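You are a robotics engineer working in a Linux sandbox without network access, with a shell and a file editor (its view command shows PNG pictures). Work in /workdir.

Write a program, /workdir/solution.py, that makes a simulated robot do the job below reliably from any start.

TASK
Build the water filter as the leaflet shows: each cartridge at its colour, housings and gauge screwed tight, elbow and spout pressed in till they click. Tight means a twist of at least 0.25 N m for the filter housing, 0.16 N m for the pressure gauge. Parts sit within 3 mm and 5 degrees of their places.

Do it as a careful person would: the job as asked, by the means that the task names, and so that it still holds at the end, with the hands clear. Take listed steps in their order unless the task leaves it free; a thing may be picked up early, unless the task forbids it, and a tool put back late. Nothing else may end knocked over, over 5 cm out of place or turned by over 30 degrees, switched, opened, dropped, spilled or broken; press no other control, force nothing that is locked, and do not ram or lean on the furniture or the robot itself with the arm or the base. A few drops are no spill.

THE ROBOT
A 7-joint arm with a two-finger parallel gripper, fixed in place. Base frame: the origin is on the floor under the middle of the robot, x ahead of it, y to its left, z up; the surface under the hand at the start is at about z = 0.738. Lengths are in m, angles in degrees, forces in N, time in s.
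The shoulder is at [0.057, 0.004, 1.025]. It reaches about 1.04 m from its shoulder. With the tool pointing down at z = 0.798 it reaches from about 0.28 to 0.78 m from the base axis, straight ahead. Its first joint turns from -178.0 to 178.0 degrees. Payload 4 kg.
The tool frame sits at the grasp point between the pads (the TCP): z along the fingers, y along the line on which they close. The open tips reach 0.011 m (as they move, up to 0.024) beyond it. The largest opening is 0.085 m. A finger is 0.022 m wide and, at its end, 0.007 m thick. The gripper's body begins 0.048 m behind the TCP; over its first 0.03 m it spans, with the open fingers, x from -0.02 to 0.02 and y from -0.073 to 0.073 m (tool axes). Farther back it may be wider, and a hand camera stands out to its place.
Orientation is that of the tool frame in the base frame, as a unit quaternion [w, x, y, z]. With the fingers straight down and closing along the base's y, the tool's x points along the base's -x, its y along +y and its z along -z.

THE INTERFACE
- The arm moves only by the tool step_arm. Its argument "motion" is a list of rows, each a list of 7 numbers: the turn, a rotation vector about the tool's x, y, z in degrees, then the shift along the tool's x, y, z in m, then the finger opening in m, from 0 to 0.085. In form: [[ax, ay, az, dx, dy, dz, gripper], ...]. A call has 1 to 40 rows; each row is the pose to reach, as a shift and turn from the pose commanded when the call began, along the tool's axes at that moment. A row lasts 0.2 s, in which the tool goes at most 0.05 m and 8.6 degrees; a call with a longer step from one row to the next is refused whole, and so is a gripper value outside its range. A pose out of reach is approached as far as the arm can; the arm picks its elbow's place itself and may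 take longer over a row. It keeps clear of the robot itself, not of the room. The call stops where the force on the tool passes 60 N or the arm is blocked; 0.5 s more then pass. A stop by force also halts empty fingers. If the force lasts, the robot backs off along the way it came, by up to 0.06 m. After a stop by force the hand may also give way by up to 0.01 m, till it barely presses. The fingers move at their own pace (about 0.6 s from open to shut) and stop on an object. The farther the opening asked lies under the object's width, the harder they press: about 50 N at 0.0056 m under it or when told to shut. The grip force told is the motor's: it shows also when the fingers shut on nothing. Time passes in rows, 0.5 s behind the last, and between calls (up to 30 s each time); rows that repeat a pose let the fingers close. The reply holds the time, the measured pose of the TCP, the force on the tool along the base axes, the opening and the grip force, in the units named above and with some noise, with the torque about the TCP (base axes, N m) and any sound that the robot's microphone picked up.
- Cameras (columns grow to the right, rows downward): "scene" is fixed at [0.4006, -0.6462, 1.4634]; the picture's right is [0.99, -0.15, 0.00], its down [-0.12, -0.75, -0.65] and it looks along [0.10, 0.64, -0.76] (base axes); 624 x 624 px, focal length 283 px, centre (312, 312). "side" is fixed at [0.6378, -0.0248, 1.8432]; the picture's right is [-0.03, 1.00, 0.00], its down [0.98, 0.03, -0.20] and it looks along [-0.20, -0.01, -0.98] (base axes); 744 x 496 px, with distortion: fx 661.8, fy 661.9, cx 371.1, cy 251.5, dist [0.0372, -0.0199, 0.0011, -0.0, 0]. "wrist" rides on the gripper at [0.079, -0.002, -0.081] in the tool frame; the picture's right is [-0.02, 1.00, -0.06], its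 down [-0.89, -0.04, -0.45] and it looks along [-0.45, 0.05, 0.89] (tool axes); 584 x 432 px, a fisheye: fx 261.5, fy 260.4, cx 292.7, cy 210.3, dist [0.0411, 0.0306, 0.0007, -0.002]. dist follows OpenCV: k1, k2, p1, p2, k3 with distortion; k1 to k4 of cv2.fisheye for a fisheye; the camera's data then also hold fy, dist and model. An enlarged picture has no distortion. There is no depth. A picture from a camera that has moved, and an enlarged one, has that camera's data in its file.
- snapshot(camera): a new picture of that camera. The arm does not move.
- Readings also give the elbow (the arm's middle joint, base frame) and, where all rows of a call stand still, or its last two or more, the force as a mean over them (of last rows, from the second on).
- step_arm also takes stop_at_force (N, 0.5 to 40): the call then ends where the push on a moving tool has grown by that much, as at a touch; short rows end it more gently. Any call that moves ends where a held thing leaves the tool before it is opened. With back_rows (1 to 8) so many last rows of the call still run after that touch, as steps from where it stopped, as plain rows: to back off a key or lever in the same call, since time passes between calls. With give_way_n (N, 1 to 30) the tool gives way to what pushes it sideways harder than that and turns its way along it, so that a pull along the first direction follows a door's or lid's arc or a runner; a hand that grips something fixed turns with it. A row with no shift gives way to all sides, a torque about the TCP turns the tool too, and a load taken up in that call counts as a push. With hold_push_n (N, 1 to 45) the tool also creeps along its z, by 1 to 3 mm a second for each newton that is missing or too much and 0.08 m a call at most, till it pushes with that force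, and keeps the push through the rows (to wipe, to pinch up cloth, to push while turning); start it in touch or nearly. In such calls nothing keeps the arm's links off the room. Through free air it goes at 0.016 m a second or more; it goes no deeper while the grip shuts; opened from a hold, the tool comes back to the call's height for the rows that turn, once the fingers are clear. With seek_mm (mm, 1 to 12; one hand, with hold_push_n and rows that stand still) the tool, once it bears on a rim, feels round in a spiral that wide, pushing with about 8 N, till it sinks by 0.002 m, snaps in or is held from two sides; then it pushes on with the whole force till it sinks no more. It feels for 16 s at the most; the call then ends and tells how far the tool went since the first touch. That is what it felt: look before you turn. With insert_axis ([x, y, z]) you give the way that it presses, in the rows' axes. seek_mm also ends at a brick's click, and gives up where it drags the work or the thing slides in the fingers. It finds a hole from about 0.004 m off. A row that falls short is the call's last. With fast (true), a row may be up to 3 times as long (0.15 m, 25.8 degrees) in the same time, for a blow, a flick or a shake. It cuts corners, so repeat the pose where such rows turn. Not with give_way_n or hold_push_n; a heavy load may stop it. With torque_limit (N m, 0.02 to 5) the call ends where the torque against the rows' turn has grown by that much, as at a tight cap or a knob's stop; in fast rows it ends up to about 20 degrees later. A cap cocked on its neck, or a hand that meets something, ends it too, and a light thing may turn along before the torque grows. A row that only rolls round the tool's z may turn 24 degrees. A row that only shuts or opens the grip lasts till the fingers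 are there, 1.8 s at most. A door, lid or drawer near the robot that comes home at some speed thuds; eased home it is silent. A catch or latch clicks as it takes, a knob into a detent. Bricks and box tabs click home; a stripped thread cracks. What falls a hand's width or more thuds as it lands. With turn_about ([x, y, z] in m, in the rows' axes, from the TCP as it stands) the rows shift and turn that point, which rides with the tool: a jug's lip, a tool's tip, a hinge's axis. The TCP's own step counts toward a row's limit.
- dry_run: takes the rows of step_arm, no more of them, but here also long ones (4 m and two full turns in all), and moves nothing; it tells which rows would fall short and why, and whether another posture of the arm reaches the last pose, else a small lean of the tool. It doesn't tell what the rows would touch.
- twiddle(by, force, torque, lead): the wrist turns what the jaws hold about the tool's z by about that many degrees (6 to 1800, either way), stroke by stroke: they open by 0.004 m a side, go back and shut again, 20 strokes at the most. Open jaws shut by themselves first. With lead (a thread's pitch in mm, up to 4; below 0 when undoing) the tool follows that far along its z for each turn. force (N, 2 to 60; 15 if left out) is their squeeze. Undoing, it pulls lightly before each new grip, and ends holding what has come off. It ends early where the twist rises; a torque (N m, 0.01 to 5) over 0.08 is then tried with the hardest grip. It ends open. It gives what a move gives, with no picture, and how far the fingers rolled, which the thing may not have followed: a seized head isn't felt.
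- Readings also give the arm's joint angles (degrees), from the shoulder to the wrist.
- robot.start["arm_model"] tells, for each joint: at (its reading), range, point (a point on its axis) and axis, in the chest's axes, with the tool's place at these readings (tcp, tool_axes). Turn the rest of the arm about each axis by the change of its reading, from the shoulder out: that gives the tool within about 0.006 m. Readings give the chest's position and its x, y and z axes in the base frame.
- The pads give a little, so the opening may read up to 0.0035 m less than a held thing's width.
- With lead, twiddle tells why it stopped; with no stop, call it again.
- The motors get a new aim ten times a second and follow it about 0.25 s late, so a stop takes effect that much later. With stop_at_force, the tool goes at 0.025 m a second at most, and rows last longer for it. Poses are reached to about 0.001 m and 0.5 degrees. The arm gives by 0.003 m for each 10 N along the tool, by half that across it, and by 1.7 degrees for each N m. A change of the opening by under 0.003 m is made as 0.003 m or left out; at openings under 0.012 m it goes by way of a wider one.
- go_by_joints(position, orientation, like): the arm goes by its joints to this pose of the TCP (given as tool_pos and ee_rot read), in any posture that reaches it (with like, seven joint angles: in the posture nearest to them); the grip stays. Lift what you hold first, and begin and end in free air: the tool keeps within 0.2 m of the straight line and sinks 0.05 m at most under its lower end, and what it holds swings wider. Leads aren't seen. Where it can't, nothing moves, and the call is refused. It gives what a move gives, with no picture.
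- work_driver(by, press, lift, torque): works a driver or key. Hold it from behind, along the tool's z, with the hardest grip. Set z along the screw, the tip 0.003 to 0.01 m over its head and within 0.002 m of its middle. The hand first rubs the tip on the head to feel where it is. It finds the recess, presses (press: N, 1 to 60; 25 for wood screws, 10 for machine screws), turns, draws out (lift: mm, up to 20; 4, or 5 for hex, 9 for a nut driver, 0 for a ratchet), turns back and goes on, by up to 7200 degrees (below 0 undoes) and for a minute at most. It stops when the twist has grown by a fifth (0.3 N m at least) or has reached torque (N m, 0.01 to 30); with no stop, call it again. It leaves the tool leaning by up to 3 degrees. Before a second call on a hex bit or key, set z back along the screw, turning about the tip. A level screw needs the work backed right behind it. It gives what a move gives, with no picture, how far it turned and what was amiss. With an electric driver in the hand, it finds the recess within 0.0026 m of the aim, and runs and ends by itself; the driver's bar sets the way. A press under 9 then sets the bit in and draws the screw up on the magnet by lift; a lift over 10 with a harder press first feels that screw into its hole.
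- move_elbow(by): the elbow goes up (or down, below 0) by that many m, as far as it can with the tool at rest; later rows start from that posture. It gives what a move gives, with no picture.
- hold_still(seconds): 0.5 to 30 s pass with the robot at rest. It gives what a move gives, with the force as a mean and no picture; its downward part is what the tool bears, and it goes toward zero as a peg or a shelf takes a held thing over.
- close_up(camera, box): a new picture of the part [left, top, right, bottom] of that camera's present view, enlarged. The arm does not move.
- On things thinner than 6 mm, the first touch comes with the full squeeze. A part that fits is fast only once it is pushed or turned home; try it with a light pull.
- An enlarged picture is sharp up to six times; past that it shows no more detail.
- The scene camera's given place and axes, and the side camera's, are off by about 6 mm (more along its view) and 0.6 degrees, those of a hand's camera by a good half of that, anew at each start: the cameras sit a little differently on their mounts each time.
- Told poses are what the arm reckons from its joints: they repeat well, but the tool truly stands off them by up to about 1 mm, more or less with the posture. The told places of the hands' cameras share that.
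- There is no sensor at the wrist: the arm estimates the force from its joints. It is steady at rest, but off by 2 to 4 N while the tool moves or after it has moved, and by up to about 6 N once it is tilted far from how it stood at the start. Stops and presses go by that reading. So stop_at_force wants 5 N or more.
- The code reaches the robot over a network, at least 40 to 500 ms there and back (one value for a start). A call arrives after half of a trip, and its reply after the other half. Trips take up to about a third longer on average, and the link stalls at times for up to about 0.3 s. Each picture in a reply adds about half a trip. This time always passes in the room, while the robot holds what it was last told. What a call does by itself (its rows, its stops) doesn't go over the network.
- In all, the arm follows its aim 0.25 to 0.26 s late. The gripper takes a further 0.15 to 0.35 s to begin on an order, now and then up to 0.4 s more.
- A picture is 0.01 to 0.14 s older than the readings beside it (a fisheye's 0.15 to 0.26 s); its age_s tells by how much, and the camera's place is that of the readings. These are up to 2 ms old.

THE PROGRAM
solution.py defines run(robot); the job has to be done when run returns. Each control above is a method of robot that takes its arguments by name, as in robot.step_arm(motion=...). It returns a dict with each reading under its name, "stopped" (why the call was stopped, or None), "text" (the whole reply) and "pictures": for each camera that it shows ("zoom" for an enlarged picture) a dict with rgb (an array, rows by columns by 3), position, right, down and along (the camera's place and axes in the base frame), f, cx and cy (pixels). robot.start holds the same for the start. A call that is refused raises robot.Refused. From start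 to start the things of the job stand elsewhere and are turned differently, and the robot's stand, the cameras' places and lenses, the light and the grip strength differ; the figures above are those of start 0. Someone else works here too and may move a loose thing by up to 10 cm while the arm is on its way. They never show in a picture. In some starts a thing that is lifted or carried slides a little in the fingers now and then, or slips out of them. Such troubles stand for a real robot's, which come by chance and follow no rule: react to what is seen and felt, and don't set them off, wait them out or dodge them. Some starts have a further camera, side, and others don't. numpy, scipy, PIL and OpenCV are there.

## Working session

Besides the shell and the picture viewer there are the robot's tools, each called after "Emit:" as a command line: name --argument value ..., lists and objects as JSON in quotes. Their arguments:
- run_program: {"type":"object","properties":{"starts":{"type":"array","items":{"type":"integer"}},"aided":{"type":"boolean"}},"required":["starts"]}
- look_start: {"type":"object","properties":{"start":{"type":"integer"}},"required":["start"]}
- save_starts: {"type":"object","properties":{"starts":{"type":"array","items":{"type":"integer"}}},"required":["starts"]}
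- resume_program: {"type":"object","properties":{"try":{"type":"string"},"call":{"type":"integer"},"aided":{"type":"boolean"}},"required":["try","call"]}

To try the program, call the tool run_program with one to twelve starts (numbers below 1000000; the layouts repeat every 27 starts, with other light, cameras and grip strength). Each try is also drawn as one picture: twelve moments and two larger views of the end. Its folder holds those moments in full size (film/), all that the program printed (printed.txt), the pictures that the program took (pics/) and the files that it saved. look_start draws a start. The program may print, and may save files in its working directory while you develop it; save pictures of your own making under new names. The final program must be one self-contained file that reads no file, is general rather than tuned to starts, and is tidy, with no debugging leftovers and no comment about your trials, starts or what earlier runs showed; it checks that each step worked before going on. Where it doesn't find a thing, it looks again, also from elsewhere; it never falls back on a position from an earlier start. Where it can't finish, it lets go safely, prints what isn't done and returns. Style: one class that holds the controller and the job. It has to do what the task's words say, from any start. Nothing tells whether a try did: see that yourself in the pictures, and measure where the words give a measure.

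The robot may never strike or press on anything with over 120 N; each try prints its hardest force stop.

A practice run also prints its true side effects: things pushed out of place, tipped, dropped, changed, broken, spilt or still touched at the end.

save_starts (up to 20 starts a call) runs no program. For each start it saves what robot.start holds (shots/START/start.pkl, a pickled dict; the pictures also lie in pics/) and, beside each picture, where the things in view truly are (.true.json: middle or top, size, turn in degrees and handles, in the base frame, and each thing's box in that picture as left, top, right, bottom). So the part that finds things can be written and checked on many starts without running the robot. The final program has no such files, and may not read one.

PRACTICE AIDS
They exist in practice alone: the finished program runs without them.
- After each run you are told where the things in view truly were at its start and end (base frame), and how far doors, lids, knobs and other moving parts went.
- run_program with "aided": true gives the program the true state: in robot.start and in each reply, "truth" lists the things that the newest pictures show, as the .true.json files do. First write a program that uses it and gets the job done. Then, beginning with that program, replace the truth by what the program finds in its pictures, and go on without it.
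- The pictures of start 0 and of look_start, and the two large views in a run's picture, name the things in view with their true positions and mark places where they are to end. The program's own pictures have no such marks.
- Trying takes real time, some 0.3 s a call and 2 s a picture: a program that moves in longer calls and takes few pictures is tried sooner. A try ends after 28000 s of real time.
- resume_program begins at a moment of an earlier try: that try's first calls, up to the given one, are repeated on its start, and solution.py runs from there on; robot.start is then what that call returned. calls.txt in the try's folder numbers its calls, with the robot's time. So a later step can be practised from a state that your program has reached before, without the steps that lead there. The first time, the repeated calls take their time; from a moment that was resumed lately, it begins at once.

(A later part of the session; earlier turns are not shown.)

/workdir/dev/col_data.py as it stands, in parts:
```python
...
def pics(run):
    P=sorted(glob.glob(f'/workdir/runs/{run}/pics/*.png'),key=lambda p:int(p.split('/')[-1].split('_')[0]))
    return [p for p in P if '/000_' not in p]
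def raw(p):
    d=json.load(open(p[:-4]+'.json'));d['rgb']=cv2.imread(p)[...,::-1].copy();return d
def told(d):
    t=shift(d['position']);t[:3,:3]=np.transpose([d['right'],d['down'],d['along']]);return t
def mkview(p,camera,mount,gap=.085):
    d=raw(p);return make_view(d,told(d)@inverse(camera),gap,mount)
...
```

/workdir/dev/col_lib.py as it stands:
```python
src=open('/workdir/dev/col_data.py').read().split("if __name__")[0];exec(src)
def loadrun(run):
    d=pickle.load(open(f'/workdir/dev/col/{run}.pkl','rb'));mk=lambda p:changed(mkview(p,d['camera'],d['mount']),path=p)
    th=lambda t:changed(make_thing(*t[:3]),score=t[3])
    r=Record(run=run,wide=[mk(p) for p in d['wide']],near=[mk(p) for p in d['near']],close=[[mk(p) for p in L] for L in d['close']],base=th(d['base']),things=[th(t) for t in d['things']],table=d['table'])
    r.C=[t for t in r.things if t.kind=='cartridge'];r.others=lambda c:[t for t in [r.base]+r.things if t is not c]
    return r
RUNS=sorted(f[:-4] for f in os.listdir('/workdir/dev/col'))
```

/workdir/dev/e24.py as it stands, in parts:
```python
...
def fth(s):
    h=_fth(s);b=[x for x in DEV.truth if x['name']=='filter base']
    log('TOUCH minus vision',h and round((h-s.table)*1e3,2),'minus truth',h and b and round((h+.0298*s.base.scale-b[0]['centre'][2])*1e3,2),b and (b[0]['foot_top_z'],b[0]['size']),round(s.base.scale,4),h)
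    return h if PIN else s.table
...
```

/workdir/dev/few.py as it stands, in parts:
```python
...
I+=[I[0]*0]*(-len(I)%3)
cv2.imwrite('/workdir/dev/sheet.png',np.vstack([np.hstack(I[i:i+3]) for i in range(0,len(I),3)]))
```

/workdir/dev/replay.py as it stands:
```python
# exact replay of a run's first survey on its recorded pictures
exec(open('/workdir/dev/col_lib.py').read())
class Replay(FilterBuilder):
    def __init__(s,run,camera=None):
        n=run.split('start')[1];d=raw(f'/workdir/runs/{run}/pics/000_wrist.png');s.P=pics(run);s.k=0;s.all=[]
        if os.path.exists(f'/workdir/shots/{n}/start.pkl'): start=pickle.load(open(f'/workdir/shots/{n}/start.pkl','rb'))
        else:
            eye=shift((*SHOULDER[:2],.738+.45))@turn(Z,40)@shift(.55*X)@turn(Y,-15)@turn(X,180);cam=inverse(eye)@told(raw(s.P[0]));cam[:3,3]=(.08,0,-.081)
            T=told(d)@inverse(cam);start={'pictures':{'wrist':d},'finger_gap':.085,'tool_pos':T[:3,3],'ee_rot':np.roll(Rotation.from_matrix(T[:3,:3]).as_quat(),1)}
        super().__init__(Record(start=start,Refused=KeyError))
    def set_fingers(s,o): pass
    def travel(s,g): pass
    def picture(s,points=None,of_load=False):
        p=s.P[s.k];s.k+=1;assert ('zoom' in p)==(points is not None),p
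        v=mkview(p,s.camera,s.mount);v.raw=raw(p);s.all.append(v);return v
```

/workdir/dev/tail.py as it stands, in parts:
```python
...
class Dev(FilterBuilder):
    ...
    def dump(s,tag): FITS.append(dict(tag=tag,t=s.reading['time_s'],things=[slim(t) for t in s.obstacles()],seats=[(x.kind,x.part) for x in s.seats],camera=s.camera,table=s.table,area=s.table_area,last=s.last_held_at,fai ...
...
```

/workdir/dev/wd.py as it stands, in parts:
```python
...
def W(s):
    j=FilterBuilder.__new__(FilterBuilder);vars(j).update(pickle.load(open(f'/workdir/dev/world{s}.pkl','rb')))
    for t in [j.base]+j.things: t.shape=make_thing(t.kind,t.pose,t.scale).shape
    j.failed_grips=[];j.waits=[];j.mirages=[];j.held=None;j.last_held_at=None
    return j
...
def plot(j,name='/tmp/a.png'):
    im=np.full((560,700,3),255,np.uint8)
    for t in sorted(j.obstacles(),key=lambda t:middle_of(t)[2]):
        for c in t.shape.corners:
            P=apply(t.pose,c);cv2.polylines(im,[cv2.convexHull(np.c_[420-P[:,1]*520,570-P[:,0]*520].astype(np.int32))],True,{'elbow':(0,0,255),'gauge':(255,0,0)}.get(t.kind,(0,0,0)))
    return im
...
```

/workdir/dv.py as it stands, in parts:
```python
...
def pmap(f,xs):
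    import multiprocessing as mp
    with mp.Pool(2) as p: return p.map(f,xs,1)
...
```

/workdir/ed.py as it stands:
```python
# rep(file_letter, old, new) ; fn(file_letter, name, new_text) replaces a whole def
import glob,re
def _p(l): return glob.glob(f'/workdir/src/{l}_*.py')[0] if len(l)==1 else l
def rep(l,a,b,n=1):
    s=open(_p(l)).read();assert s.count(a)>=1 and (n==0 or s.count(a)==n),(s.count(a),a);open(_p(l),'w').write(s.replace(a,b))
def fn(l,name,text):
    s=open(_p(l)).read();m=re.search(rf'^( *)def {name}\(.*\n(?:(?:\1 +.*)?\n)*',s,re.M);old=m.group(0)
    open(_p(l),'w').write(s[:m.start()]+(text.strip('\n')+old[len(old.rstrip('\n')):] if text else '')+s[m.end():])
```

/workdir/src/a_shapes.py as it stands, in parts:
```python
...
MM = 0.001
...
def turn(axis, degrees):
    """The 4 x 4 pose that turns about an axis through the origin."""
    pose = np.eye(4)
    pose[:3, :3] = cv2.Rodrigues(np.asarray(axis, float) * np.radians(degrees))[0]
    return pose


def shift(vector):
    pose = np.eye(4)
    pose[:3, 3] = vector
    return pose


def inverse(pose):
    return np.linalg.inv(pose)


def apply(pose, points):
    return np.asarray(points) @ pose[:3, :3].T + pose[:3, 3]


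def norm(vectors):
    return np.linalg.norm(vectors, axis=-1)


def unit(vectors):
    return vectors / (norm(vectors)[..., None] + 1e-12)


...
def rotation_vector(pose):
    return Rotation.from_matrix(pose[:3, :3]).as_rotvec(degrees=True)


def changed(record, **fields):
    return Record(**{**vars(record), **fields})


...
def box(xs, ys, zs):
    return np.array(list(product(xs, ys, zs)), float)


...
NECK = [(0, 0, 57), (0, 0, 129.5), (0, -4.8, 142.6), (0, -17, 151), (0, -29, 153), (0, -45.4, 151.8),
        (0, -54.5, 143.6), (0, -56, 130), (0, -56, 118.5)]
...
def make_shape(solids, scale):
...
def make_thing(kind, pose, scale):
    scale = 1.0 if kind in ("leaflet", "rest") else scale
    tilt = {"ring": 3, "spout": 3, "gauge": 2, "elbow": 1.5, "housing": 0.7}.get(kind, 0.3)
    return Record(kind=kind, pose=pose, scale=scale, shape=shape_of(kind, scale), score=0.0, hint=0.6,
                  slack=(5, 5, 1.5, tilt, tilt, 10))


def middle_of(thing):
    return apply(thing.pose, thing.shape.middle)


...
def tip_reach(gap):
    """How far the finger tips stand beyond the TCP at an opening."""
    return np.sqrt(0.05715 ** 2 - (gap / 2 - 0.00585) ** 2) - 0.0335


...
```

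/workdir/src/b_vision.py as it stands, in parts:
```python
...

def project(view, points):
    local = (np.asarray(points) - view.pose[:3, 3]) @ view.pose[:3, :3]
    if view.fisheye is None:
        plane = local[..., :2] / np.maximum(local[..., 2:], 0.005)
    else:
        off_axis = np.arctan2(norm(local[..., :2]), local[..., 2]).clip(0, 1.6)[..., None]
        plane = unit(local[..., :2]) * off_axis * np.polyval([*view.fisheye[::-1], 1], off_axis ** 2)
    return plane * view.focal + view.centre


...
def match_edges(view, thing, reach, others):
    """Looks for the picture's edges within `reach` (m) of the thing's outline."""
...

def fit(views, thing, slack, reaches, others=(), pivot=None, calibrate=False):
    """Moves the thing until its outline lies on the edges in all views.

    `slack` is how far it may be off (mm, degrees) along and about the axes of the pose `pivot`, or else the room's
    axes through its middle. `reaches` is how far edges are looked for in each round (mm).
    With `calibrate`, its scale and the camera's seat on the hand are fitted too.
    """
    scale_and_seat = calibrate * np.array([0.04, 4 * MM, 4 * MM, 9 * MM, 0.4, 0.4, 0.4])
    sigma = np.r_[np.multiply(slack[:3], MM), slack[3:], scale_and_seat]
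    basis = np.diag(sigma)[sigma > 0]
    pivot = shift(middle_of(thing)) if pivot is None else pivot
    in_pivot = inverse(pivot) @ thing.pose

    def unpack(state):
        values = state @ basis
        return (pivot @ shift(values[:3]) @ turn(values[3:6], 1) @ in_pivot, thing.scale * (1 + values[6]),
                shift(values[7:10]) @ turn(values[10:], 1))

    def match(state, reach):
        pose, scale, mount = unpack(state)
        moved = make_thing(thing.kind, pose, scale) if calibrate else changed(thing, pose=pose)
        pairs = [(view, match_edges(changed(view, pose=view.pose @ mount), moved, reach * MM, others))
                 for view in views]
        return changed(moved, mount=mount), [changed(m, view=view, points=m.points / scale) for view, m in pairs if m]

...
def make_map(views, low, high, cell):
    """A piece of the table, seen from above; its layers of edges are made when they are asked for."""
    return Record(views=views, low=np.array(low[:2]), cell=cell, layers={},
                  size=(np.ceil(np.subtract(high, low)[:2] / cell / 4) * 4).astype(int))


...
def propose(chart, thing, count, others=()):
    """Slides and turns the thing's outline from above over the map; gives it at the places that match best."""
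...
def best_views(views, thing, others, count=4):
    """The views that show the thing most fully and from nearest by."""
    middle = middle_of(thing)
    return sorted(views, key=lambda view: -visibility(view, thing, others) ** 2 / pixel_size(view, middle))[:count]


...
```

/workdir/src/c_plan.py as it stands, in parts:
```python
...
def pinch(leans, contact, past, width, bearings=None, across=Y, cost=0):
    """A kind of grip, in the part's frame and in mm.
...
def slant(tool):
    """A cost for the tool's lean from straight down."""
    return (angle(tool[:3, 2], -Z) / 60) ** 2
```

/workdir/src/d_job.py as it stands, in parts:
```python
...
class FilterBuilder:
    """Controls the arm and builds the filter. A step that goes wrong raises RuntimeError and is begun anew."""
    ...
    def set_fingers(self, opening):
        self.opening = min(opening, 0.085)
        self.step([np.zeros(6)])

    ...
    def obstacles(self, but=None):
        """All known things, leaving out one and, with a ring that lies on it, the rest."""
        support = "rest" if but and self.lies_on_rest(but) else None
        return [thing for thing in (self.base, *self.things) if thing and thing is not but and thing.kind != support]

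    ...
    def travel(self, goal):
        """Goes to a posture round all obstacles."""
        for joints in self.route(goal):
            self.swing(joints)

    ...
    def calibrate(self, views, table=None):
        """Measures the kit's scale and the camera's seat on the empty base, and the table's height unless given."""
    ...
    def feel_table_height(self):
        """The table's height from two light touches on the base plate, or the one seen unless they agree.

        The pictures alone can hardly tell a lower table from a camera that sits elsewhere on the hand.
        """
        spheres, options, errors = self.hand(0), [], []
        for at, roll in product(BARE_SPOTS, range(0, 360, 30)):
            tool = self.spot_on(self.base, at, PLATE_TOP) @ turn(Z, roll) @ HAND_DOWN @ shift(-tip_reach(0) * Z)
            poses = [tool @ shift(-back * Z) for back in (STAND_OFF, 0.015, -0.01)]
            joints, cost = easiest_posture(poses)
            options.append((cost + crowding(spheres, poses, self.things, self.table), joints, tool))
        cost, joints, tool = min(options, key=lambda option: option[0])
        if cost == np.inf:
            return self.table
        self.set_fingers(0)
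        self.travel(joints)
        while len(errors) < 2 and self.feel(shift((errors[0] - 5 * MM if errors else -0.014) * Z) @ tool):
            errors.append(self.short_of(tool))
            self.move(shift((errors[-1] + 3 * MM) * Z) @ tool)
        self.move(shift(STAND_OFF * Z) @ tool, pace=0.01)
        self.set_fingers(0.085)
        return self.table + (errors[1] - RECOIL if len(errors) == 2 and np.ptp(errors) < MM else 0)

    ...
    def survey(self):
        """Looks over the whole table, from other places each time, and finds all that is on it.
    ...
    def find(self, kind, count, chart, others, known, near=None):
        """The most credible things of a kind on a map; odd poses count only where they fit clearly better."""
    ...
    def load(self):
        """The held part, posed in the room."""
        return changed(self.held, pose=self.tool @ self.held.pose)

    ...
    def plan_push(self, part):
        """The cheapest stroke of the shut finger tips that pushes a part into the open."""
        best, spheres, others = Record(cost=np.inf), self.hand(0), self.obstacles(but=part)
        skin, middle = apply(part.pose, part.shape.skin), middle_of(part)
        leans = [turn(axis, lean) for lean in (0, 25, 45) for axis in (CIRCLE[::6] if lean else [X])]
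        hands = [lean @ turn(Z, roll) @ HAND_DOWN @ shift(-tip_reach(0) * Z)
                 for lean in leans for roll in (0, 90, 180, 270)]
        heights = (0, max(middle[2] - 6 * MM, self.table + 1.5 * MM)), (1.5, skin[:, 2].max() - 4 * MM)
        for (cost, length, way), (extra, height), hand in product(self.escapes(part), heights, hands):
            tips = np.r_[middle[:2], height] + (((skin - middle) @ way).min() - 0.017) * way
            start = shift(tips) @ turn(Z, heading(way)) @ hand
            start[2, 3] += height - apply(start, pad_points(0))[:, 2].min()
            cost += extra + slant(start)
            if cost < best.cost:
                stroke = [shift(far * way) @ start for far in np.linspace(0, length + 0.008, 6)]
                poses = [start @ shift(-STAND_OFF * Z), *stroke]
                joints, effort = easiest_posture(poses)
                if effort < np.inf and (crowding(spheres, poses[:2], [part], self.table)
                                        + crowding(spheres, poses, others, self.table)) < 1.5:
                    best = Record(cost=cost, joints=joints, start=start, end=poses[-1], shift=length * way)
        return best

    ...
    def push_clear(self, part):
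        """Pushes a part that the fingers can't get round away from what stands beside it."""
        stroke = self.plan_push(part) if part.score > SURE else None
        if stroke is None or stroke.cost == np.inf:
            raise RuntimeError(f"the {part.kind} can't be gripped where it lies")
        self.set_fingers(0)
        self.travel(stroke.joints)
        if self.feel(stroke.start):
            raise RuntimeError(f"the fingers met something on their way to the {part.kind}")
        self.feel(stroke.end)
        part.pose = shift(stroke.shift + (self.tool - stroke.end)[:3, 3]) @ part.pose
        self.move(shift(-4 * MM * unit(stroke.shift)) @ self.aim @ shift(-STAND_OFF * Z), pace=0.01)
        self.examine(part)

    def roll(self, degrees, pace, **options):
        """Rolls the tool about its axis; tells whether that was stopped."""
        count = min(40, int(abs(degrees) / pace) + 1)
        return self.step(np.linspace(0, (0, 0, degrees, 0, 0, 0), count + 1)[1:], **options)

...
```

```bash
cd /workdir && sed -n '1,32p' src/c_plan.py; cat > dev/s1073.py <<'EOF'
exec(open('/workdir/dev/replay.py').read())
np.set_printoptions(precision=2,suppress=True,linewidth=200)
run='051_start1073'
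class R(Replay):
    def feel_table_height(s): return .7420
if not os.path.exists('/tmp/s1073.pkl'):
    r=R(run);r.survey();pickle.dump({k:v for k,v in vars(r).items() if k not in('robot','all','lens')},open('/tmp/s1073.pkl','wb'))
j=FilterBuilder.__new__(FilterBuilder);vars(j).update(pickle.load(open('/tmp/s1073.pkl','rb')))
def Vw(n,gap=.085):
    p=glob.glob(f'/workdir/runs/{run}/pics/{n:03d}_*.png')[0];v=mkview(p,j.camera,j.mount,gap);v.raw=raw(p);return v
EOF
cat > /tmp/t.py <<'EOF'
exec(open('/workdir/dev/s1073.py').read())
j.things=[t for t in j.things if t.kind in('leaflet','block','rest')]
for x in j.seats[:-1]: x.part=np.eye(4)
V=[Vw(1232,.03),Vw(1236,.03)];m=np.array([.766,-.152,.751])
ch=make_map(V,m-.12,m+.12,.002);p=j.find('spout',1,ch,j.obstacles(),[],m)[0];j.things.append(p)
print(p.score);why(j,p)
g=j.plan_push(p);print(g.shift,g.start[:3,3],g.end[:3,3])
pickle.dump((j.things),open('/tmp/things.pkl','wb'))
im=plot(j)
for q in (g.start,g.end): cv2.circle(im,(int(420-q[1,3]*520),int(570-q[0,3]*520)),3,(0,0,255),-1)
cv2.imwrite('/workdir/dev/sheet.png',im[40:400,200:650])
EOF
./py /tmp/t.py
```

```text
# ---------------------------------------------------------------------------------------------- reaching

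UPPER_ARM, FOREARM, WRIST_TO_TCP = 0.4208, 0.3144, 0.3097
JOINT_LIMITS = np.array([(-93, 93), (-10, 120), (-65, 65), (14, 140), (-166, 166), (-112, 112), (-166, 166)])
LEVERS = np.array([3, 3, 2, 2, 1.5, 1.5, 0.5])  # roughly how far each joint moves the hand, one against the other
HAND_DOWN = turn(Y, 180)
STAND_OFF = 0.045  # how far the hand goes straight toward a grip and away from it
ROOMY = 0.03  # a distance from things that needs no further thought
BODY_RADIUS = 0.17  # nearer to the shoulder than this, the hand meets the robot itself
WORK_RADIUS = 0.85  # farther from it than this, there may be walls and things that aren't modelled


def pinch(leans, contact, past, width, bearings=None, across=Y, cost=0):
    """A kind of grip, in the part's frame and in mm.

    The fingers close `across` the part at the point `contact`, where it has that `width`, and their tips reach `past`
    it. The hand may lean about the closing line, and stand at the `bearings` round the part's axis (None for any).
    """
    frame = turn(unit(np.cross(Y, across)), angle(Y, across))
    return [Record(frame=frame @ turn(Y, lean), contact=np.array(contact), past=past, width=width, bearings=bearings,
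                   cost=cost) for lean in leans]


GRIPS = {
    "ring": [grip for tilt in (0, -25, 25)
             for grip in pinch([0], (0, 25.5, 2), 1.8, 7, across=turn(X, tilt)[:3, 1], cost=abs(tilt) / 5)],
    "cartridge": pinch(range(0, 91, 15), 85 * Z, 9, 37) + pinch((105, 120, 135), 50 * Z, 9, 37),
    "housing": pinch([0], 105 * Z, 12, 53.6) + pinch((20, 35, 45, 60, 75, 90), 92 * Z, 10, 53.6)
    + pinch((105, 120, 135), 55 * Z, 10, 53.6),
    "gauge": pinch((0, 180), 31 * Z, 5, 40) + pinch(range(15, 91, 15), 31 * Z, 7, 40)
0.506204258578235
spout at [ 765 -157  749] r 0.72 tilt 94 axis rel 141 low -0.9 [('leaflet', 24), ('block', -3)]
   3 6 reach 6 ok 0 [][('table', np.float64(-8.5)), ('block', np.float64(-11.5)), ('spout', np.float64(-6.5))]
   4 6 reach 6 ok 0 [][('table', np.float64(0.1)), ('block', np.float64(-11.5))]
   5 6 reach 4 ok 0 [][('block', np.float64(-12.1))]
   6 6 reach 0 ok 0 []
[-0.07  0.13  0.  ] [ 0.81 -0.24  0.77] [ 0.73 -0.1   0.77]
```

View /workdir/dev/sheet.png

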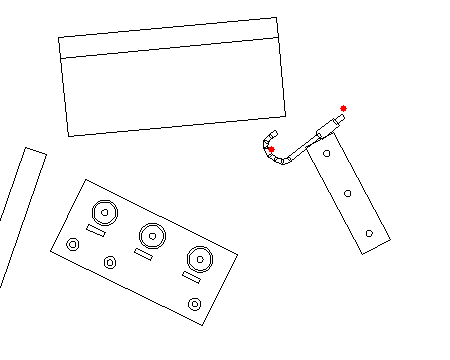

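```bash
cd /workdir && sed -n '32,66p' src/c_plan.py; cat dv.py | head -30
```

```text
    "gauge": pinch((0, 180), 31 * Z, 5, 40) + pinch(range(15, 91, 15), 31 * Z, 7, 40)
    + pinch([120], 24 * Z, 6.5, 40) + pinch((135, 150), 21.5 * Z, 10.5, 40),
    "elbow": pinch(range(-30, 31, 15), (4, 0, 33), 8, 17.5, (-11, 0, 11))
    + pinch(range(-30, 31, 15), (4, 0, 33), 8, 17.5, (-22, 22), cost=2.5)
    + pinch([45], 11 * Z, 0, 17.5) + pinch([60], 14.5 * Z, 2.5, 17.5) + pinch((75, 90), 16.5 * Z, 5, 17.5)
    + pinch(range(60, 136, 15), 22 * Z, 4, 17.5)
    + [grip for x in (-5, 0, 6) for grip in pinch((-9, 9, 171, 189), (x, 0, 22.3), 6, 44.6, [0], Z, cost=1.5)]
    + [grip for z in (29, 34.5, 40) for grip in pinch((-90, 90), (-11.5, 0, z), 6, 40.7, [0], X, cost=1.5)],
    "spout": pinch((0, 25), 124 * Z, 10, 9, (-90, 90)) + pinch([50], 95 * Z, 8, 9)
    + pinch([45], 38 * Z, 0, 18) + pinch([60], 40 * Z, 3, 18) + pinch((90, 120), 42 * Z, 5, 18),
}


def tool_pose(joints):
    a, b, c, d, e, f, g = joints
    return (shift(SHOULDER) @ turn(Z, a) @ turn(Y, b) @ turn(Z, -c) @ shift(UPPER_ARM * Z) @ turn(Y, d) @ turn(Z, -e)
            @ shift(FOREARM * Z) @ turn(Y, f) @ turn(Z, 180 - g) @ shift(WRIST_TO_TCP * Z))


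def postures(tool):
    """Joint angles, with the elbow up or nearly so, that put the tool at a pose."""
    wrist = apply(tool, -WRIST_TO_TCP * Z) - SHOULDER
    span, along = norm(wrist), unit(wrist)
    if not 0.2 < span < UPPER_ARM + FOREARM:
        return []
    foot = (span ** 2 + UPPER_ARM ** 2 - FOREARM ** 2) / (2 * span)
    rise = np.sqrt(UPPER_ARM ** 2 - foot ** 2) * unit(Z - along * along[2])
    found = []
    for swivel in (0, -25, 25):
        elbow = foot * along + apply(turn(along, swivel), rise)
        a, b, d = heading(elbow), angle(elbow, Z), angle(elbow, wrist - elbow)
        upper = turn(Z, a) @ turn(Y, b)
        c = heading(upper[:3, :3].T @ (wrist - elbow))
        hand = (upper @ turn(Z, c) @ turn(Y, d))[:3, :3].T @ tool[:3, :3]
        found += [(a, b, -c, d, -heading(side * hand[:, 2]), side * angle(hand[:, 2], Z), heading(side * hand[2]))
# offline helpers
import sys,time,pickle,glob;sys.path.insert(0,'/workdir')
for f in sorted(glob.glob('/workdir/src/[abc]_*.py')): exec(compile(open(f).read(),f,'exec'))
from data import load
from mont import mont
np.set_printoptions(precision=4,suppress=True,linewidth=170)
cv2.setNumThreads(1)
NEW=[4,5,7,9,10,15,16,18,20,22,23,24];OLD=[1,2,3,8,13,17]
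def V(v,mount=np.eye(4)):
    T=shift(v['p']);T[:3,:3]=v['R'];w=make_view(v,T,v['gap'],mount);w.raw=v;w.tool=T;return w
def draw(view,things,k=1,crop=None,mask=False,others=()):
    im=view.raw['rgb'].copy()
    if mask: im[view.free<.5]=im[view.free<.5]//2+np.uint8([60,0,0])
    o=np.zeros(2)
    if crop is not None:
        c=project(view,middle_of(things[0]));h=1.25*things[0].shape.radius/pixel_size(view,middle_of(things[0]));o=c-h;k=crop/(2*h)
        im=cv2.warpAffine(im,np.array([[k,0,-o[0]*k],[0,k,-o[1]*k]]),(crop,crop),flags=cv2.INTER_CUBIC)
    elif k!=1: im=cv2.warpAffine(im,np.array([[k,0,0],[0,k,0.]]),(int(im.shape[1]*k),int(im.shape[0]*k)),flags=cv2.INTER_CUBIC)
    for t in things:
        m=match_edges(view,t,.0015,others)
        if m is None: continue
        for p,off,s in zip(project(view,apply(t.pose,m.points)),m.offset,m.strength):
            good=s*np.exp(-.5*(off/max(.6,.0005/m.size))**2)>.4
            cv2.circle(im,tuple(((p-o)*k*8).astype(int).tolist()),8,(0,255,0) if good else (255,0,255),-1,cv2.LINE_AA,3)
    return im
def label(im,s): cv2.putText(im,str(s),(4,16),0,.5,(0,0,0),3);cv2.putText(im,str(s),(4,16),0,.5,(255,255,0),1);return im
def pmap(f,xs):
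    import multiprocessing as mp
    with mp.Pool(2) as p: return p.map(f,xs,1)
def cal(s):
```

```bash
cd /workdir && cat > /tmp/e.py <<'EOF'
from ed import *
rep('c','''pinch((90, 120), 42 * Z, 5, 18),
''','''pinch((90, 120), 42 * Z, 5, 18)
    + [grip for z in (85, 118) for grip in pinch((70, 90, 110), z * Z, 4.5, 9, (0, 180), cost=3)]
    + pinch((-90, 90), NECK[4], 4.5, 9, [0], Z, cost=3),
''')
rep('d','''        skin, middle = apply(part.pose, part.shape.skin), middle_of(part)
        leans''','''        skin = apply(part.pose, part.shape.skin)
        middle = skin.mean(0)
        leans''')
rep('d','''            tips = np.r_[middle[:2], height] + (((skin - middle) @ way).min() - 0.017) * way
''','''            in_lane = abs((skin - middle) @ np.cross(Z, way)) < 0.011
            tips = np.r_[middle[:2], height] + (((skin - middle) @ way).min(where=in_lane, initial=0) - 0.017) * way
''')
rep('d','''            cost += extra + slant(start)
''','''            cost += extra + slant(start) + 3 * self.failed_grips.count(tuple(way))
''')
rep('d','''best = Record(cost=cost, joints=joints, start=start, end=poses[-1], shift=length * way)''','''best = Record(cost=cost, joints=joints, start=start, end=poses[-1], way=way, shift=length * way)''')
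rep('d','''        self.set_fingers(0)
        self.travel(stroke.joints)''','''        self.grip_family = tuple(stroke.way)
        self.set_fingers(0)
        self.travel(stroke.joints)''')
rep('d','''shift(-4 * MM * unit(stroke.shift))''','''shift(-4 * MM * stroke.way)''')
EOF
PYTHONPATH=. python /tmp/e.py; sed -i 's/^g=j.plan_push(p);print/g=j.plan_transfer(p,[j.seat_berth(j.seat_for(p)),*j.side_berths(p)]);print(g.cost,g.family);g=j.plan_push(p);print/' /tmp/t.py; ./py /tmp/t.py
cat > /tmp/t2.py <<'EOF'
exec(open('/workdir/dev/s1073.py').read())
P=pics(run)[:12];I=[]
for p in (P[1],P[4],P[6]):
    v=mkview(p,j.camera,j.mount);T=told(raw(p))@inverse(j.camera);im=raw(p)['rgb'][...,::-1];row=[]
    for side in(-1,1):
        tip=tip_reach(.085);c=project(v,apply(T,(0,side*.046,tip-.012)));k=4;o=c-50
        z=cv2.warpAffine(im,np.array([[k,0,-o[0]*k],[0,k,-o[1]*k]]),(400,400),flags=cv2.INTER_CUBIC);z=(255*(z/255)**.6).astype(np.uint8)
        for q in project(v,apply(T,box((-.011,.011),(side*.0425,side*.05),(tip,tip-.0375)))): cv2.circle(z,tuple(((q-o)*k).round().astype(int).tolist()),2,(0,0,255),-1)
        row.append(z)
    I.append(np.vstack(row))
cv2.imwrite('/workdir/dev/sheet.png',np.hstack(I))
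EOF
./py /tmp/t2.py
```

```text
0.506204258578235
spout at [ 765 -157  749] r 0.72 tilt 94 axis rel 141 low -0.9 [('leaflet', 24), ('block', -3)]
   3 6 reach 6 ok 0 [][('table', np.float64(-8.5)), ('block', np.float64(-11.5)), ('spout', np.float64(-6.5))]
   4 6 reach 6 ok 0 [][('table', np.float64(0.1)), ('block', np.float64(-11.5))]
   5 6 reach 4 ok 0 [][('block', np.float64(-12.1))]
   6 6 reach 0 ok 0 []
   7 2 reach 2 ok 0 [][('table', np.float64(0.8)), ('block', np.float64(-12.5))]
   8 2 reach 2 ok 0 [][('block', np.float64(-12.3))]
   9 2 reach 0 ok 0 []
   10 2 reach 2 ok 2 [(180, np.float64(4.3), np.float64(1.9), np.float64(7.2)), (0, np.float64(4.4), np.float64(2.2), np.float64(7.3))]
   11 2 reach 2 ok 2 [(180, np.float64(3.3), np.float64(3.0), np.float64(8.3)), (0, np.float64(3.6), np.float64(3.2), np.float64(8.2))]
   12 2 reach 0 ok 0 []
   13 2 reach 2 ok 2 [(180, np.float64(3.6), inf, np.float64(8.9)), (0, np.float64(3.8), inf, np.float64(8.8))]
6.254856022226042 (10, 180)
[-0.07  0.13  0.  ] [ 0.8  -0.24  0.78] [ 0.72 -0.11  0.78]
```

View /workdir/dev/sheet.png

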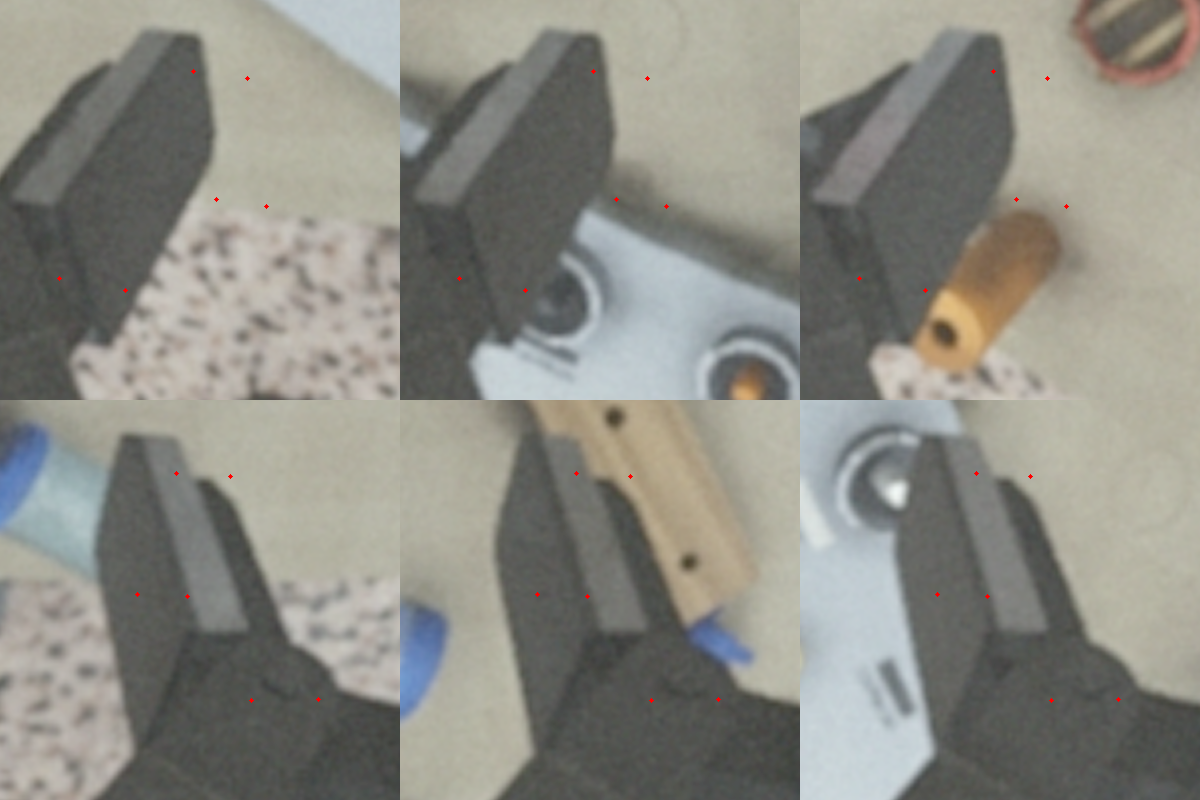

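Emit:
save_starts --starts '[1042,1043,1067,1068,1069,1070,1071,1072,1073,1074,1075,1076,1077,1078,1079]'

```text
shots/1042: start.pkl, pics/000_scene.true.json, pics/000_wrist.true.json, pics/000_side.true.json
shots/1043: start.pkl, pics/000_scene.true.json, pics/000_wrist.true.json, pics/000_side.true.json
shots/1067: start.pkl, pics/000_scene.true.json, pics/000_wrist.true.json, pics/000_side.true.json
shots/1068: start.pkl, pics/000_scene.true.json, pics/000_wrist.true.json, pics/000_side.true.json
shots/1069: start.pkl, pics/000_scene.true.json, pics/000_wrist.true.json, pics/000_side.true.json
shots/1070: start.pkl, pics/000_scene.true.json, pics/000_wrist.true.json, pics/000_side.true.json
shots/1071: start.pkl, pics/000_scene.true.json, pics/000_wrist.true.json, pics/000_side.true.json
shots/1072: start.pkl, pics/000_scene.true.json, pics/000_wrist.true.json, pics/000_side.true.json
shots/1073: start.pkl, pics/000_scene.true.json, pics/000_wrist.true.json, pics/000_side.true.json
shots/1074: start.pkl, pics/000_scene.true.json, pics/000_wrist.true.json, pics/000_side.true.json
shots/1075: start.pkl, pics/000_scene.true.json, pics/000_wrist.true.json, pics/000_side.true.json
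shots/1076: start.pkl, pics/000_scene.true.json, pics/000_wrist.true.json, pics/000_side.true.json
shots/1077: start.pkl, pics/000_scene.true.json, pics/000_wrist.true.json, pics/000_side.true.json
shots/1078: start.pkl, pics/000_scene.true.json, pics/000_wrist.true.json, pics/000_side.true.json
shots/1079: start.pkl, pics/000_scene.true.json, pics/000_wrist.true.json, pics/000_side.true.json
```

```bash
cd /workdir; rm /tmp/s1073.pkl; sed -n '30,60p' dev/col_data.py; ls dev/col | tr '\n' ' ' | sed 's/.pkl//g; s/_start/:/g'; cat > dev/pad_data.py <<'EOF'
# per start: wide + near views of the first survey, the base-only calibration, true camera of the start
exec(open('/workdir/dev/col_lib.py').read())
def cam_of(n):
    s=pickle.load(open(f'/workdir/shots/{n}/start.pkl','rb'));T=shift(s['tool_pos']);T[:3,:3]=Rotation.from_quat(np.roll(s['ee_rot'],-1)).as_matrix()
    return inverse(T)@told(s['pictures']['wrist']),s
def one(run):
  try:
    n=run.split('start')[1];out=f'/workdir/dev/pad/{n}.pkl'
    if os.path.exists(out) or not os.path.exists(f'/workdir/shots/{n}'): return
    cam,s=cam_of(n)
    if os.path.exists(f'/workdir/dev/col/{run}.pkl'):
        d=pickle.load(open(f'/workdir/dev/col/{run}.pkl','rb'));d={k:d[k] for k in('wide','near','mount','base')}
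    else:
        P=pics(run);wide=[]
        while 'wrist' in P[len(wide)]: wide.append(P[len(wide)])
        j=W(4);j.base=None;j.things=[];j.table=.738;j.mount=np.eye(4)
        V=[mkview(p,cam,j.mount) for p in wide];chart=make_map(V,(0.1,-0.6),(1.0,0.8),0.006)
        G=sorted([g for sc in (0.92,0.95,0.98,1.01,1.04,1.07) for g in propose(chart,make_thing("base",shift(j.table*Z),sc),2)],key=lambda g:-g.hint)[:5]
        j.base=max((fit(best_views(V,g,[],4),g,(10,10,8,.3,.3,5),(12,8,6,4,3,2),calibrate=True) for g in G),key=lambda b:b.score);j.calibrate(V);near=[]
        for p in P[len(wide):len(wide)+5]:
            q=project(mkview(p,cam,j.mount),apply(j.base.pose,j.base.shape.cloud))
            if 'zoom' in p and norm(q.mean(0)-292)<90 and np.ptp(q,axis=0).max()<700: near.append(p)
        j.calibrate([mkview(p,cam,j.mount) for p in near]+V);d=dict(wide=wide,near=near,mount=j.mount,base=('base',j.base.pose,j.base.scale,j.base.score))
    d['camera']=cam;d['gap']=s['finger_gap'];pickle.dump(d,open(out,'wb'))
  except Exception as e: print(run,e)
if __name__=='__main__':
    os.makedirs('/workdir/dev/pad',exist_ok=True)
    pmap(one,RUNS[::-1]+[r.split('/')[-1] for r in sorted(glob.glob('/workdir/runs/04[0-7]_*')+glob.glob('/workdir/runs/051_*'))[::-1]])
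EOF
time ./py dev/pad_data.py; ls dev/pad | wc -l
```

```text
        if 'zoom' in p and norm(q.mean(0)-292)<90 and np.ptp(q,axis=0).max()<700: near.append(p)
    N=[mkview(p,j.camera,j.mount) for p in near];j.calibrate(N+V)
    j.take_stock(V,("leaflet","block","housing","cartridge"))
    C=j.things_of('cartridge');close=[[] for c in C]
    for p in P[len(wide)+len(near):]:
        if 'zoom' not in p: continue
        d=json.load(open(p[:-4]+'.json'));v=Record(pose=told(d)@j.mount,fisheye=None,focal=np.array([d['f']]*2),centre=np.array([d['cx'],d['cy']]))
        for c,L in zip(C,close):
            m=middle_of(c)
            if len(L)<2 and norm(project(v,m)-292)<40 and .23<norm(m-v.pose[:3,3])<.4:
                f=fit([mkview(p,j.camera,j.mount)],c,(2,2,.5,.3,.3,2),(5,3,2,1.5),j.obstacles(but=c))
                if f.score>.4: L.append(p)
    slim=lambda t:(t.kind,t.pose,t.scale,t.score)
    pickle.dump(dict(wide=wide,near=near,close=close,mount=j.mount,camera=j.camera,table=j.table,base=slim(j.base),things=[slim(t) for t in j.things]),open(f'/workdir/dev/col/{run}.pkl','wb'))
  except Exception as e: print(run,repr(e))
if __name__=='__main__':
    seen={}
    for r in sorted(os.listdir('/workdir/runs')):
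        if r>='022' and len(pics(r))>40: seen[r.split('start')[1]]=r
    print(len(seen))
    with Pool(os.cpu_count()) as p: p.map(one,sorted(seen.values(),reverse=True),1)
022:13 022:3 023:11 023:12 023:14 023:4 023:6 024:27 024:34 024:42 024:44 025:59 025:62 025:64 025:65 026:31 026:36 026:39 026:45 026:46 026:49 027:29 027:35 027:37 027:51 027:52 027:53 028:63 028:66 029:55 029:56 029:57 029:58 029:61 029:67 030:1000 030:1001 030:1002 030:1003 030:1004 030:1005 031:1006 031:1007 031:1008 031:1009 031:1010 031:1011 032:1012 032:1013 032:1014 032:1016 032:1017 035:28 036:1015 036:47 036:50 036:54 037:1018 037:1019 037:1020 037:1021 037:1022 037:1023 038:1024 038:1025 038:1026 038:1032 039:1042 039:1043 039:43 039:48 039:60 039:68 040:1054 040:1055 040:1056 040:1069 040:1070 040:1074 042:1066 72
real	0m39.106s
user	1m13.295s
sys	0m0.680s
```

```bash
cd /workdir && cat > dev/pad_lib.py <<'EOF'
exec(open('/workdir/dev/col_lib.py').read())
np.set_printoptions(precision=2,suppress=True,linewidth=200,floatmode='fixed')
NS=sorted(int(f[:-4]) for f in os.listdir('/workdir/dev/pad'))
def D(n): return Record(**pickle.load(open(f'/workdir/dev/pad/{n}.pkl','rb')))
def toolviews(d,mount):
    V=[]
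    for p in d.wide:
        v=mkview(p,d.camera,mount);V.append(changed(v,pose=d.camera@mount,free=np.ones_like(v.free),raw=raw(p)))
    return V
def pads(half=42.6,thick=7.5,w=11,length=37.5,sides=(1,-1),tip=None):
    tip=tip_reach(.0852)/MM if tip is None else tip
    t=make_thing('rest',np.eye(4),1);t.kind='pads';t.shape=make_shape([('pad',box((-w,w),(s*half,s*(half+thick)),(tip-length,tip))) for s in sides],1);return t
EOF
cat > /tmp/t.py <<'EOF'
exec(open('/workdir/dev/pad_lib.py').read())
def f(n):
    d=D(n);V=toolviews(d,d.mount);t=pads();g=fit(V,t,(3,3,3,0,0,0),(4,3,2,1.5,1,1),pivot=shift(Z*.005))
    e=d.camera[:3,3];sight=unit(Z*.005-e);up=np.cross(Y,sight);r=g.pose[:3,3]*1e3
    return np.r_[n,g.score,r@sight,r[1],r@up,d.mount[:3,3]*1e3,len(d.near),d.base[3]]
R=np.array(pmap(f,NS))
print('mean',R.mean(0));print('sd  ',R.std(0))
o=np.argsort(-norm(R[:,2:5]-R[:,2:5].mean(0)))
for r in R[o[:12]]: print(r)
print(R[R[:,0]==1073]);print(np.sort(R[:,1])[:8])
EOF
time ./py /tmp/t.py
```

```text
mean [813.28   0.59   1.94  -0.00   0.50  -1.00  -0.73   0.17   3.50   0.76]
sd   [423.44   0.03   0.58   0.32   0.54   2.43   1.95   4.18   0.69   0.03]
[12.00  0.60  4.25 -0.23  1.34 -3.51 -1.15  1.73  2.00  0.79]
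[1043.00    0.50    0.05   -0.29    1.00    1.23   -1.90   -5.42    4.00    0.68]
[1032.00    0.60    0.59    0.24   -0.82    0.25   -0.55   -0.79    2.00    0.80]
[1057.00    0.60    0.39   -0.02   -0.55    0.84   -1.01   -0.35    2.00    0.79]
[1073.00    0.56    2.48   -0.37    1.98    1.85   -1.34   -6.58    4.00    0.71]
[1056.00    0.62    3.29   -0.11    1.35   -1.22   -4.84   -2.77    3.00    0.77]
[1069.00    0.59    1.05    0.24   -0.35    1.74   -1.04    0.19    4.00    0.81]
[1071.00    0.58    2.81    0.49    1.17   -0.14    1.28    2.17    4.00    0.72]
[1024.00    0.64    2.49   -0.37    1.45   -3.75   -2.13    5.04    4.00    0.73]
[1074.00    0.62    2.53   -0.06    1.49    1.64   -1.57    3.30    4.00    0.73]
[1058.00    0.65    1.89    0.39   -0.57   -5.35    1.78    4.65    3.00    0.81]
[1008.00    0.59    1.26    0.35   -0.34   -0.27    1.15   -6.42    4.00    0.79]
[[1073.00    0.56    2.48   -0.37    1.98    1.85   -1.34   -6.58    4.00    0.71]]
[0.50 0.54 0.54 0.55 0.55 0.56 0.56 0.56]
real	0m15.948s
user	0m26.989s
sys	0m3.529s
```

```bash
cd /workdir && cat > /tmp/t.py <<'EOF'
exec(open('/workdir/dev/pad_lib.py').read())
# linear fit of the pad box's six faces over all starts, camera seats as calibrated
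def model(q):
    t=make_thing('rest',np.eye(4),1);t.kind='pads';t.shape=make_shape([('pad',box(q[0:2],s*q[2:4],q[4:6])) for s in (1,-1)],1);return t
q=np.array([-11,11,42.1,49.6,-27,11.])
def f(n):
    d=D(n);V=toolviews(d,d.mount);t=model(q);g=fit(V,t,(3,3,3,0,0,0),(4,3,2,1.5,1,1),pivot=shift(Z*.005));A=[];b=[];w=[];E=[]
    for v in V:
        m=match_edges(v,g,.001,())
        for p,nr,tg,st,off in zip(m.points,m.normals,m.target,m.strength,m.offset):
            s=np.sign(p[1]);pm=p*1e3*(1,s,1);on=np.array([abs(pm[k//2]-q[k])<.01 for k in range(6)])
            row=[on[k]*(project(v,p+1e-3*np.eye(3)[k//2]*(1,s,1))-project(v,p))@nr for k in range(6)]
            A.append(row);b.append(tg-project(v,p)@nr);w.append(st*np.exp(-.5*(off/1.2)**2));E.append(on@2**np.arange(6))
    return np.array(A),np.array(b),np.array(w),np.array(E),g.score,g.pose[:3,3]*1e3
for it in range(3):
    R=pmap(f,NS[it%2::2]);A,b,w,E=[np.concatenate([r[k] for r in R]) for k in range(4)]
    print('score',np.mean([r[4] for r in R]),'shift',np.mean([r[5] for r in R],0),[(int(e),round(np.average(b[E==e],weights=w[E==e]),2),round(w[E==e].mean(),2)) for e in set(E) if (E==e).sum()>100])
    q=q+np.linalg.solve((A.T*w)@A+30*np.eye(6),(A.T*w)@b);print(q)
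EOF
time ./py /tmp/t.py | sed 's/np.float64//g'
```

```text
score 0.5081799198651804 shift [ 0.38 -0.06  0.63] [(34, (1.12), (0.35)), (36, (-0.44), (0.56)), (5, (-1.29), (0.61)), (10, (-0.36), (0.6)), (17, (-1.89), (0.5)), (24, (-2.18), (0.34))]
[ -9.44  12.39  41.99  48.44 -27.01  10.17]
score 0.7459584768406826 shift [-0.04  0.05  0.02] [(34, (-0.11), (0.37)), (36, (-0.39), (0.81)), (5, (-0.15), (0.92)), (10, (-0.19), (0.89)), (17, (-0.02), (0.66)), (24, (-0.3), (0.43))]
[-10.37  11.78  42.51  48.78 -26.43  10.86]
score 0.7627529506540198 shift [-0.01 -0.07  0.38] [(34, (0.33), (0.34)), (36, (0.17), (0.86)), (5, (0.01), (0.93)), (10, (-0.02), (0.89)), (17, (-0.68), (0.65)), (24, (-0.86), (0.43))]
[-10.23  12.03  42.43  48.59 -26.16  10.87]
real	0m55.512s
user	1m42.710s
sys	0m4.910s
```

```bash
cd /workdir && cp -r src /tmp/src_F && cat > /tmp/e.py <<'EOF'
from ed import *
rep('b','''def fit(views, thing, slack, reaches, others=(), pivot=None, calibrate=False):''','''def fit(views, thing, slack, reaches, others=(), pivot=None, camera_slack=0):''')
rep('b','''    With `calibrate`, its scale and the camera's seat on the hand are fitted too.
    """
    scale_and_seat = calibrate * np.array([0.04, 4 * MM, 4 * MM, 9 * MM, 0.4, 0.4, 0.4])
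''','''    With `camera_slack`, which is how far the camera may misplace the fingers (mm), its seat on the hand and the
    thing's scale are fitted too.
    """
    scale_and_seat = bool(camera_slack) * np.r_[0.04, camera_slack * MM * np.array([1, 1, 2.25]), 0.4, 0.4, 0.4]
''')
rep('b','''                shift(values[7:10]) @ turn(values[10:], 1))''','''                shift(values[7:10] + FINGERS_IN_VIEW) @ turn(values[10:], 1) @ shift(-FINGERS_IN_VIEW))''')
rep('b','''if calibrate else changed''','''if camera_slack else changed''')
rep('b','''def project(view, points):''','''FINGERS_IN_VIEW = np.array([0, 0.032, 0.112])  # roughly the point between the finger tips, in the camera's axes


def project(view, points):''')
EOF
PYTHONPATH=. python /tmp/e.py; cat > /tmp/t.py <<'EOF'
exec(open('/workdir/dev/pad_lib.py').read())
def model(q):
    q=np.array(q);t=make_thing('rest',np.eye(4),1);t.kind='pads';t.shape=make_shape([('pad',box(q[0:2],s*q[2:4],q[4:6])) for s in (1,-1)],1);return t
Q={'seen':[-10.3,11.9,42.45,48.7,-26.3,10.87],'true':[-11.1,11.1,42.5,48.8,-27.1,10.27]}
def truth(n):
    for f in glob.glob(f'/workdir/shots/{n}/pics/*.true.json'):
        T=json.load(open(f));T=T if isinstance(T,list) else T.get('things',T)
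        for x in T:
            if x['name']=='filter base': return np.array(x.get('centre',x.get('middle')))
def f(n):
    d=D(n);out=[];tr=truth(n)
    for key in (None,'seen','true'):
        mount=d.mount;base=make_thing(*d.base[:3]);sc=0
        if key:
            V=toolviews(d,mount);v=changed(V[0],colours=np.mean([w.colours for w in V],0).astype(np.uint16))
            g=fit([v],model(Q[key]),(3,3,3,0,0,0),(4,3,2,1.5,1,1));mount=inverse(g.pose@d.camera)@d.camera@mount;sc=g.score
        V=[mkview(p,d.camera,mount) for p in d.near+d.wide]
        b=fit(V,base,(10,10,10,.1,.1,3),(8,6,4,2,1.5,1),camera_slack=.03 if key else 4);mount=mount@b.mount
        V=toolviews(d,mount);v=changed(V[0],colours=np.mean([w.colours for w in V],0).astype(np.uint16));g=fit([v],model(Q[key or 'seen']),(3,3,3,0,0,0),(4,3,2,1.5,1,1))
        out.append(np.r_[n,sc,b.score,(apply(b.pose,Z*.0298*b.scale)-tr)*1e3,mount[:3,3]*1e3,rotation_vector(mount),norm(g.pose[:3,3])*1e3])
    return out
R=np.array(pmap(f,NS));pickle.dump(R,open('/tmp/R.pkl','wb'))
for k in range(3): print('mean',R[:,k,1:].mean(0));print('sd  ',R[:,k,1:].std(0));print('max ',abs(R[:,k,1:]-R[:,k,1:].mean(0)).max(0));print()
print(R[R[:,0,0]==1073][0][:,1:])
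EOF
time ./py /tmp/t.py
```

```text
mean [ 0.00  0.76 -0.15  0.02  0.17 -1.00 -0.77  0.19 -0.05 -0.04  0.02  0.69]
sd   [0.00 0.03 0.74 0.52 1.08 2.45 1.98 4.20 0.22 0.21 0.20 0.54]
max  [ 0.00  0.12  2.57  1.59  4.38  5.21  4.79 11.62  0.46  0.52  0.50  2.25]

mean [ 0.75  0.75 -0.16  0.02  0.23 -0.98 -0.70  0.12 -0.05 -0.04  0.02  0.03]
sd   [0.03 0.04 0.70 0.52 0.67 2.48 1.92 4.19 0.21 0.21 0.20 0.02]
max  [ 0.07  0.13  2.37  1.58  3.08  5.42  4.91 12.36  0.47  0.51  0.48  0.07]

mean [ 0.75  0.74 -0.21  0.06  0.54 -0.98  0.55 -0.40  0.11 -0.05  0.02  0.07]
sd   [0.03 0.04 0.70 0.53 0.65 2.49 1.92 4.22 0.21 0.21 0.20 0.06]
max  [ 0.08  0.12  2.41  1.61  2.95  5.32  4.89 12.28  0.47  0.50  0.50  0.20]

[[ 0.00  0.71  2.42 -0.33 -4.21  1.85 -1.46 -6.54 -0.31  0.33 -0.23  2.63]
 [ 0.70  0.66  2.21 -0.29 -2.86  2.00  1.03 -8.40 -0.04  0.32 -0.24  0.11]
 [ 0.69  0.61  2.20 -0.26 -2.41  1.94  2.27 -8.85  0.10  0.33 -0.23  0.22]]
real	2m34.015s
user	4m57.890s
sys	0m2.434s
```

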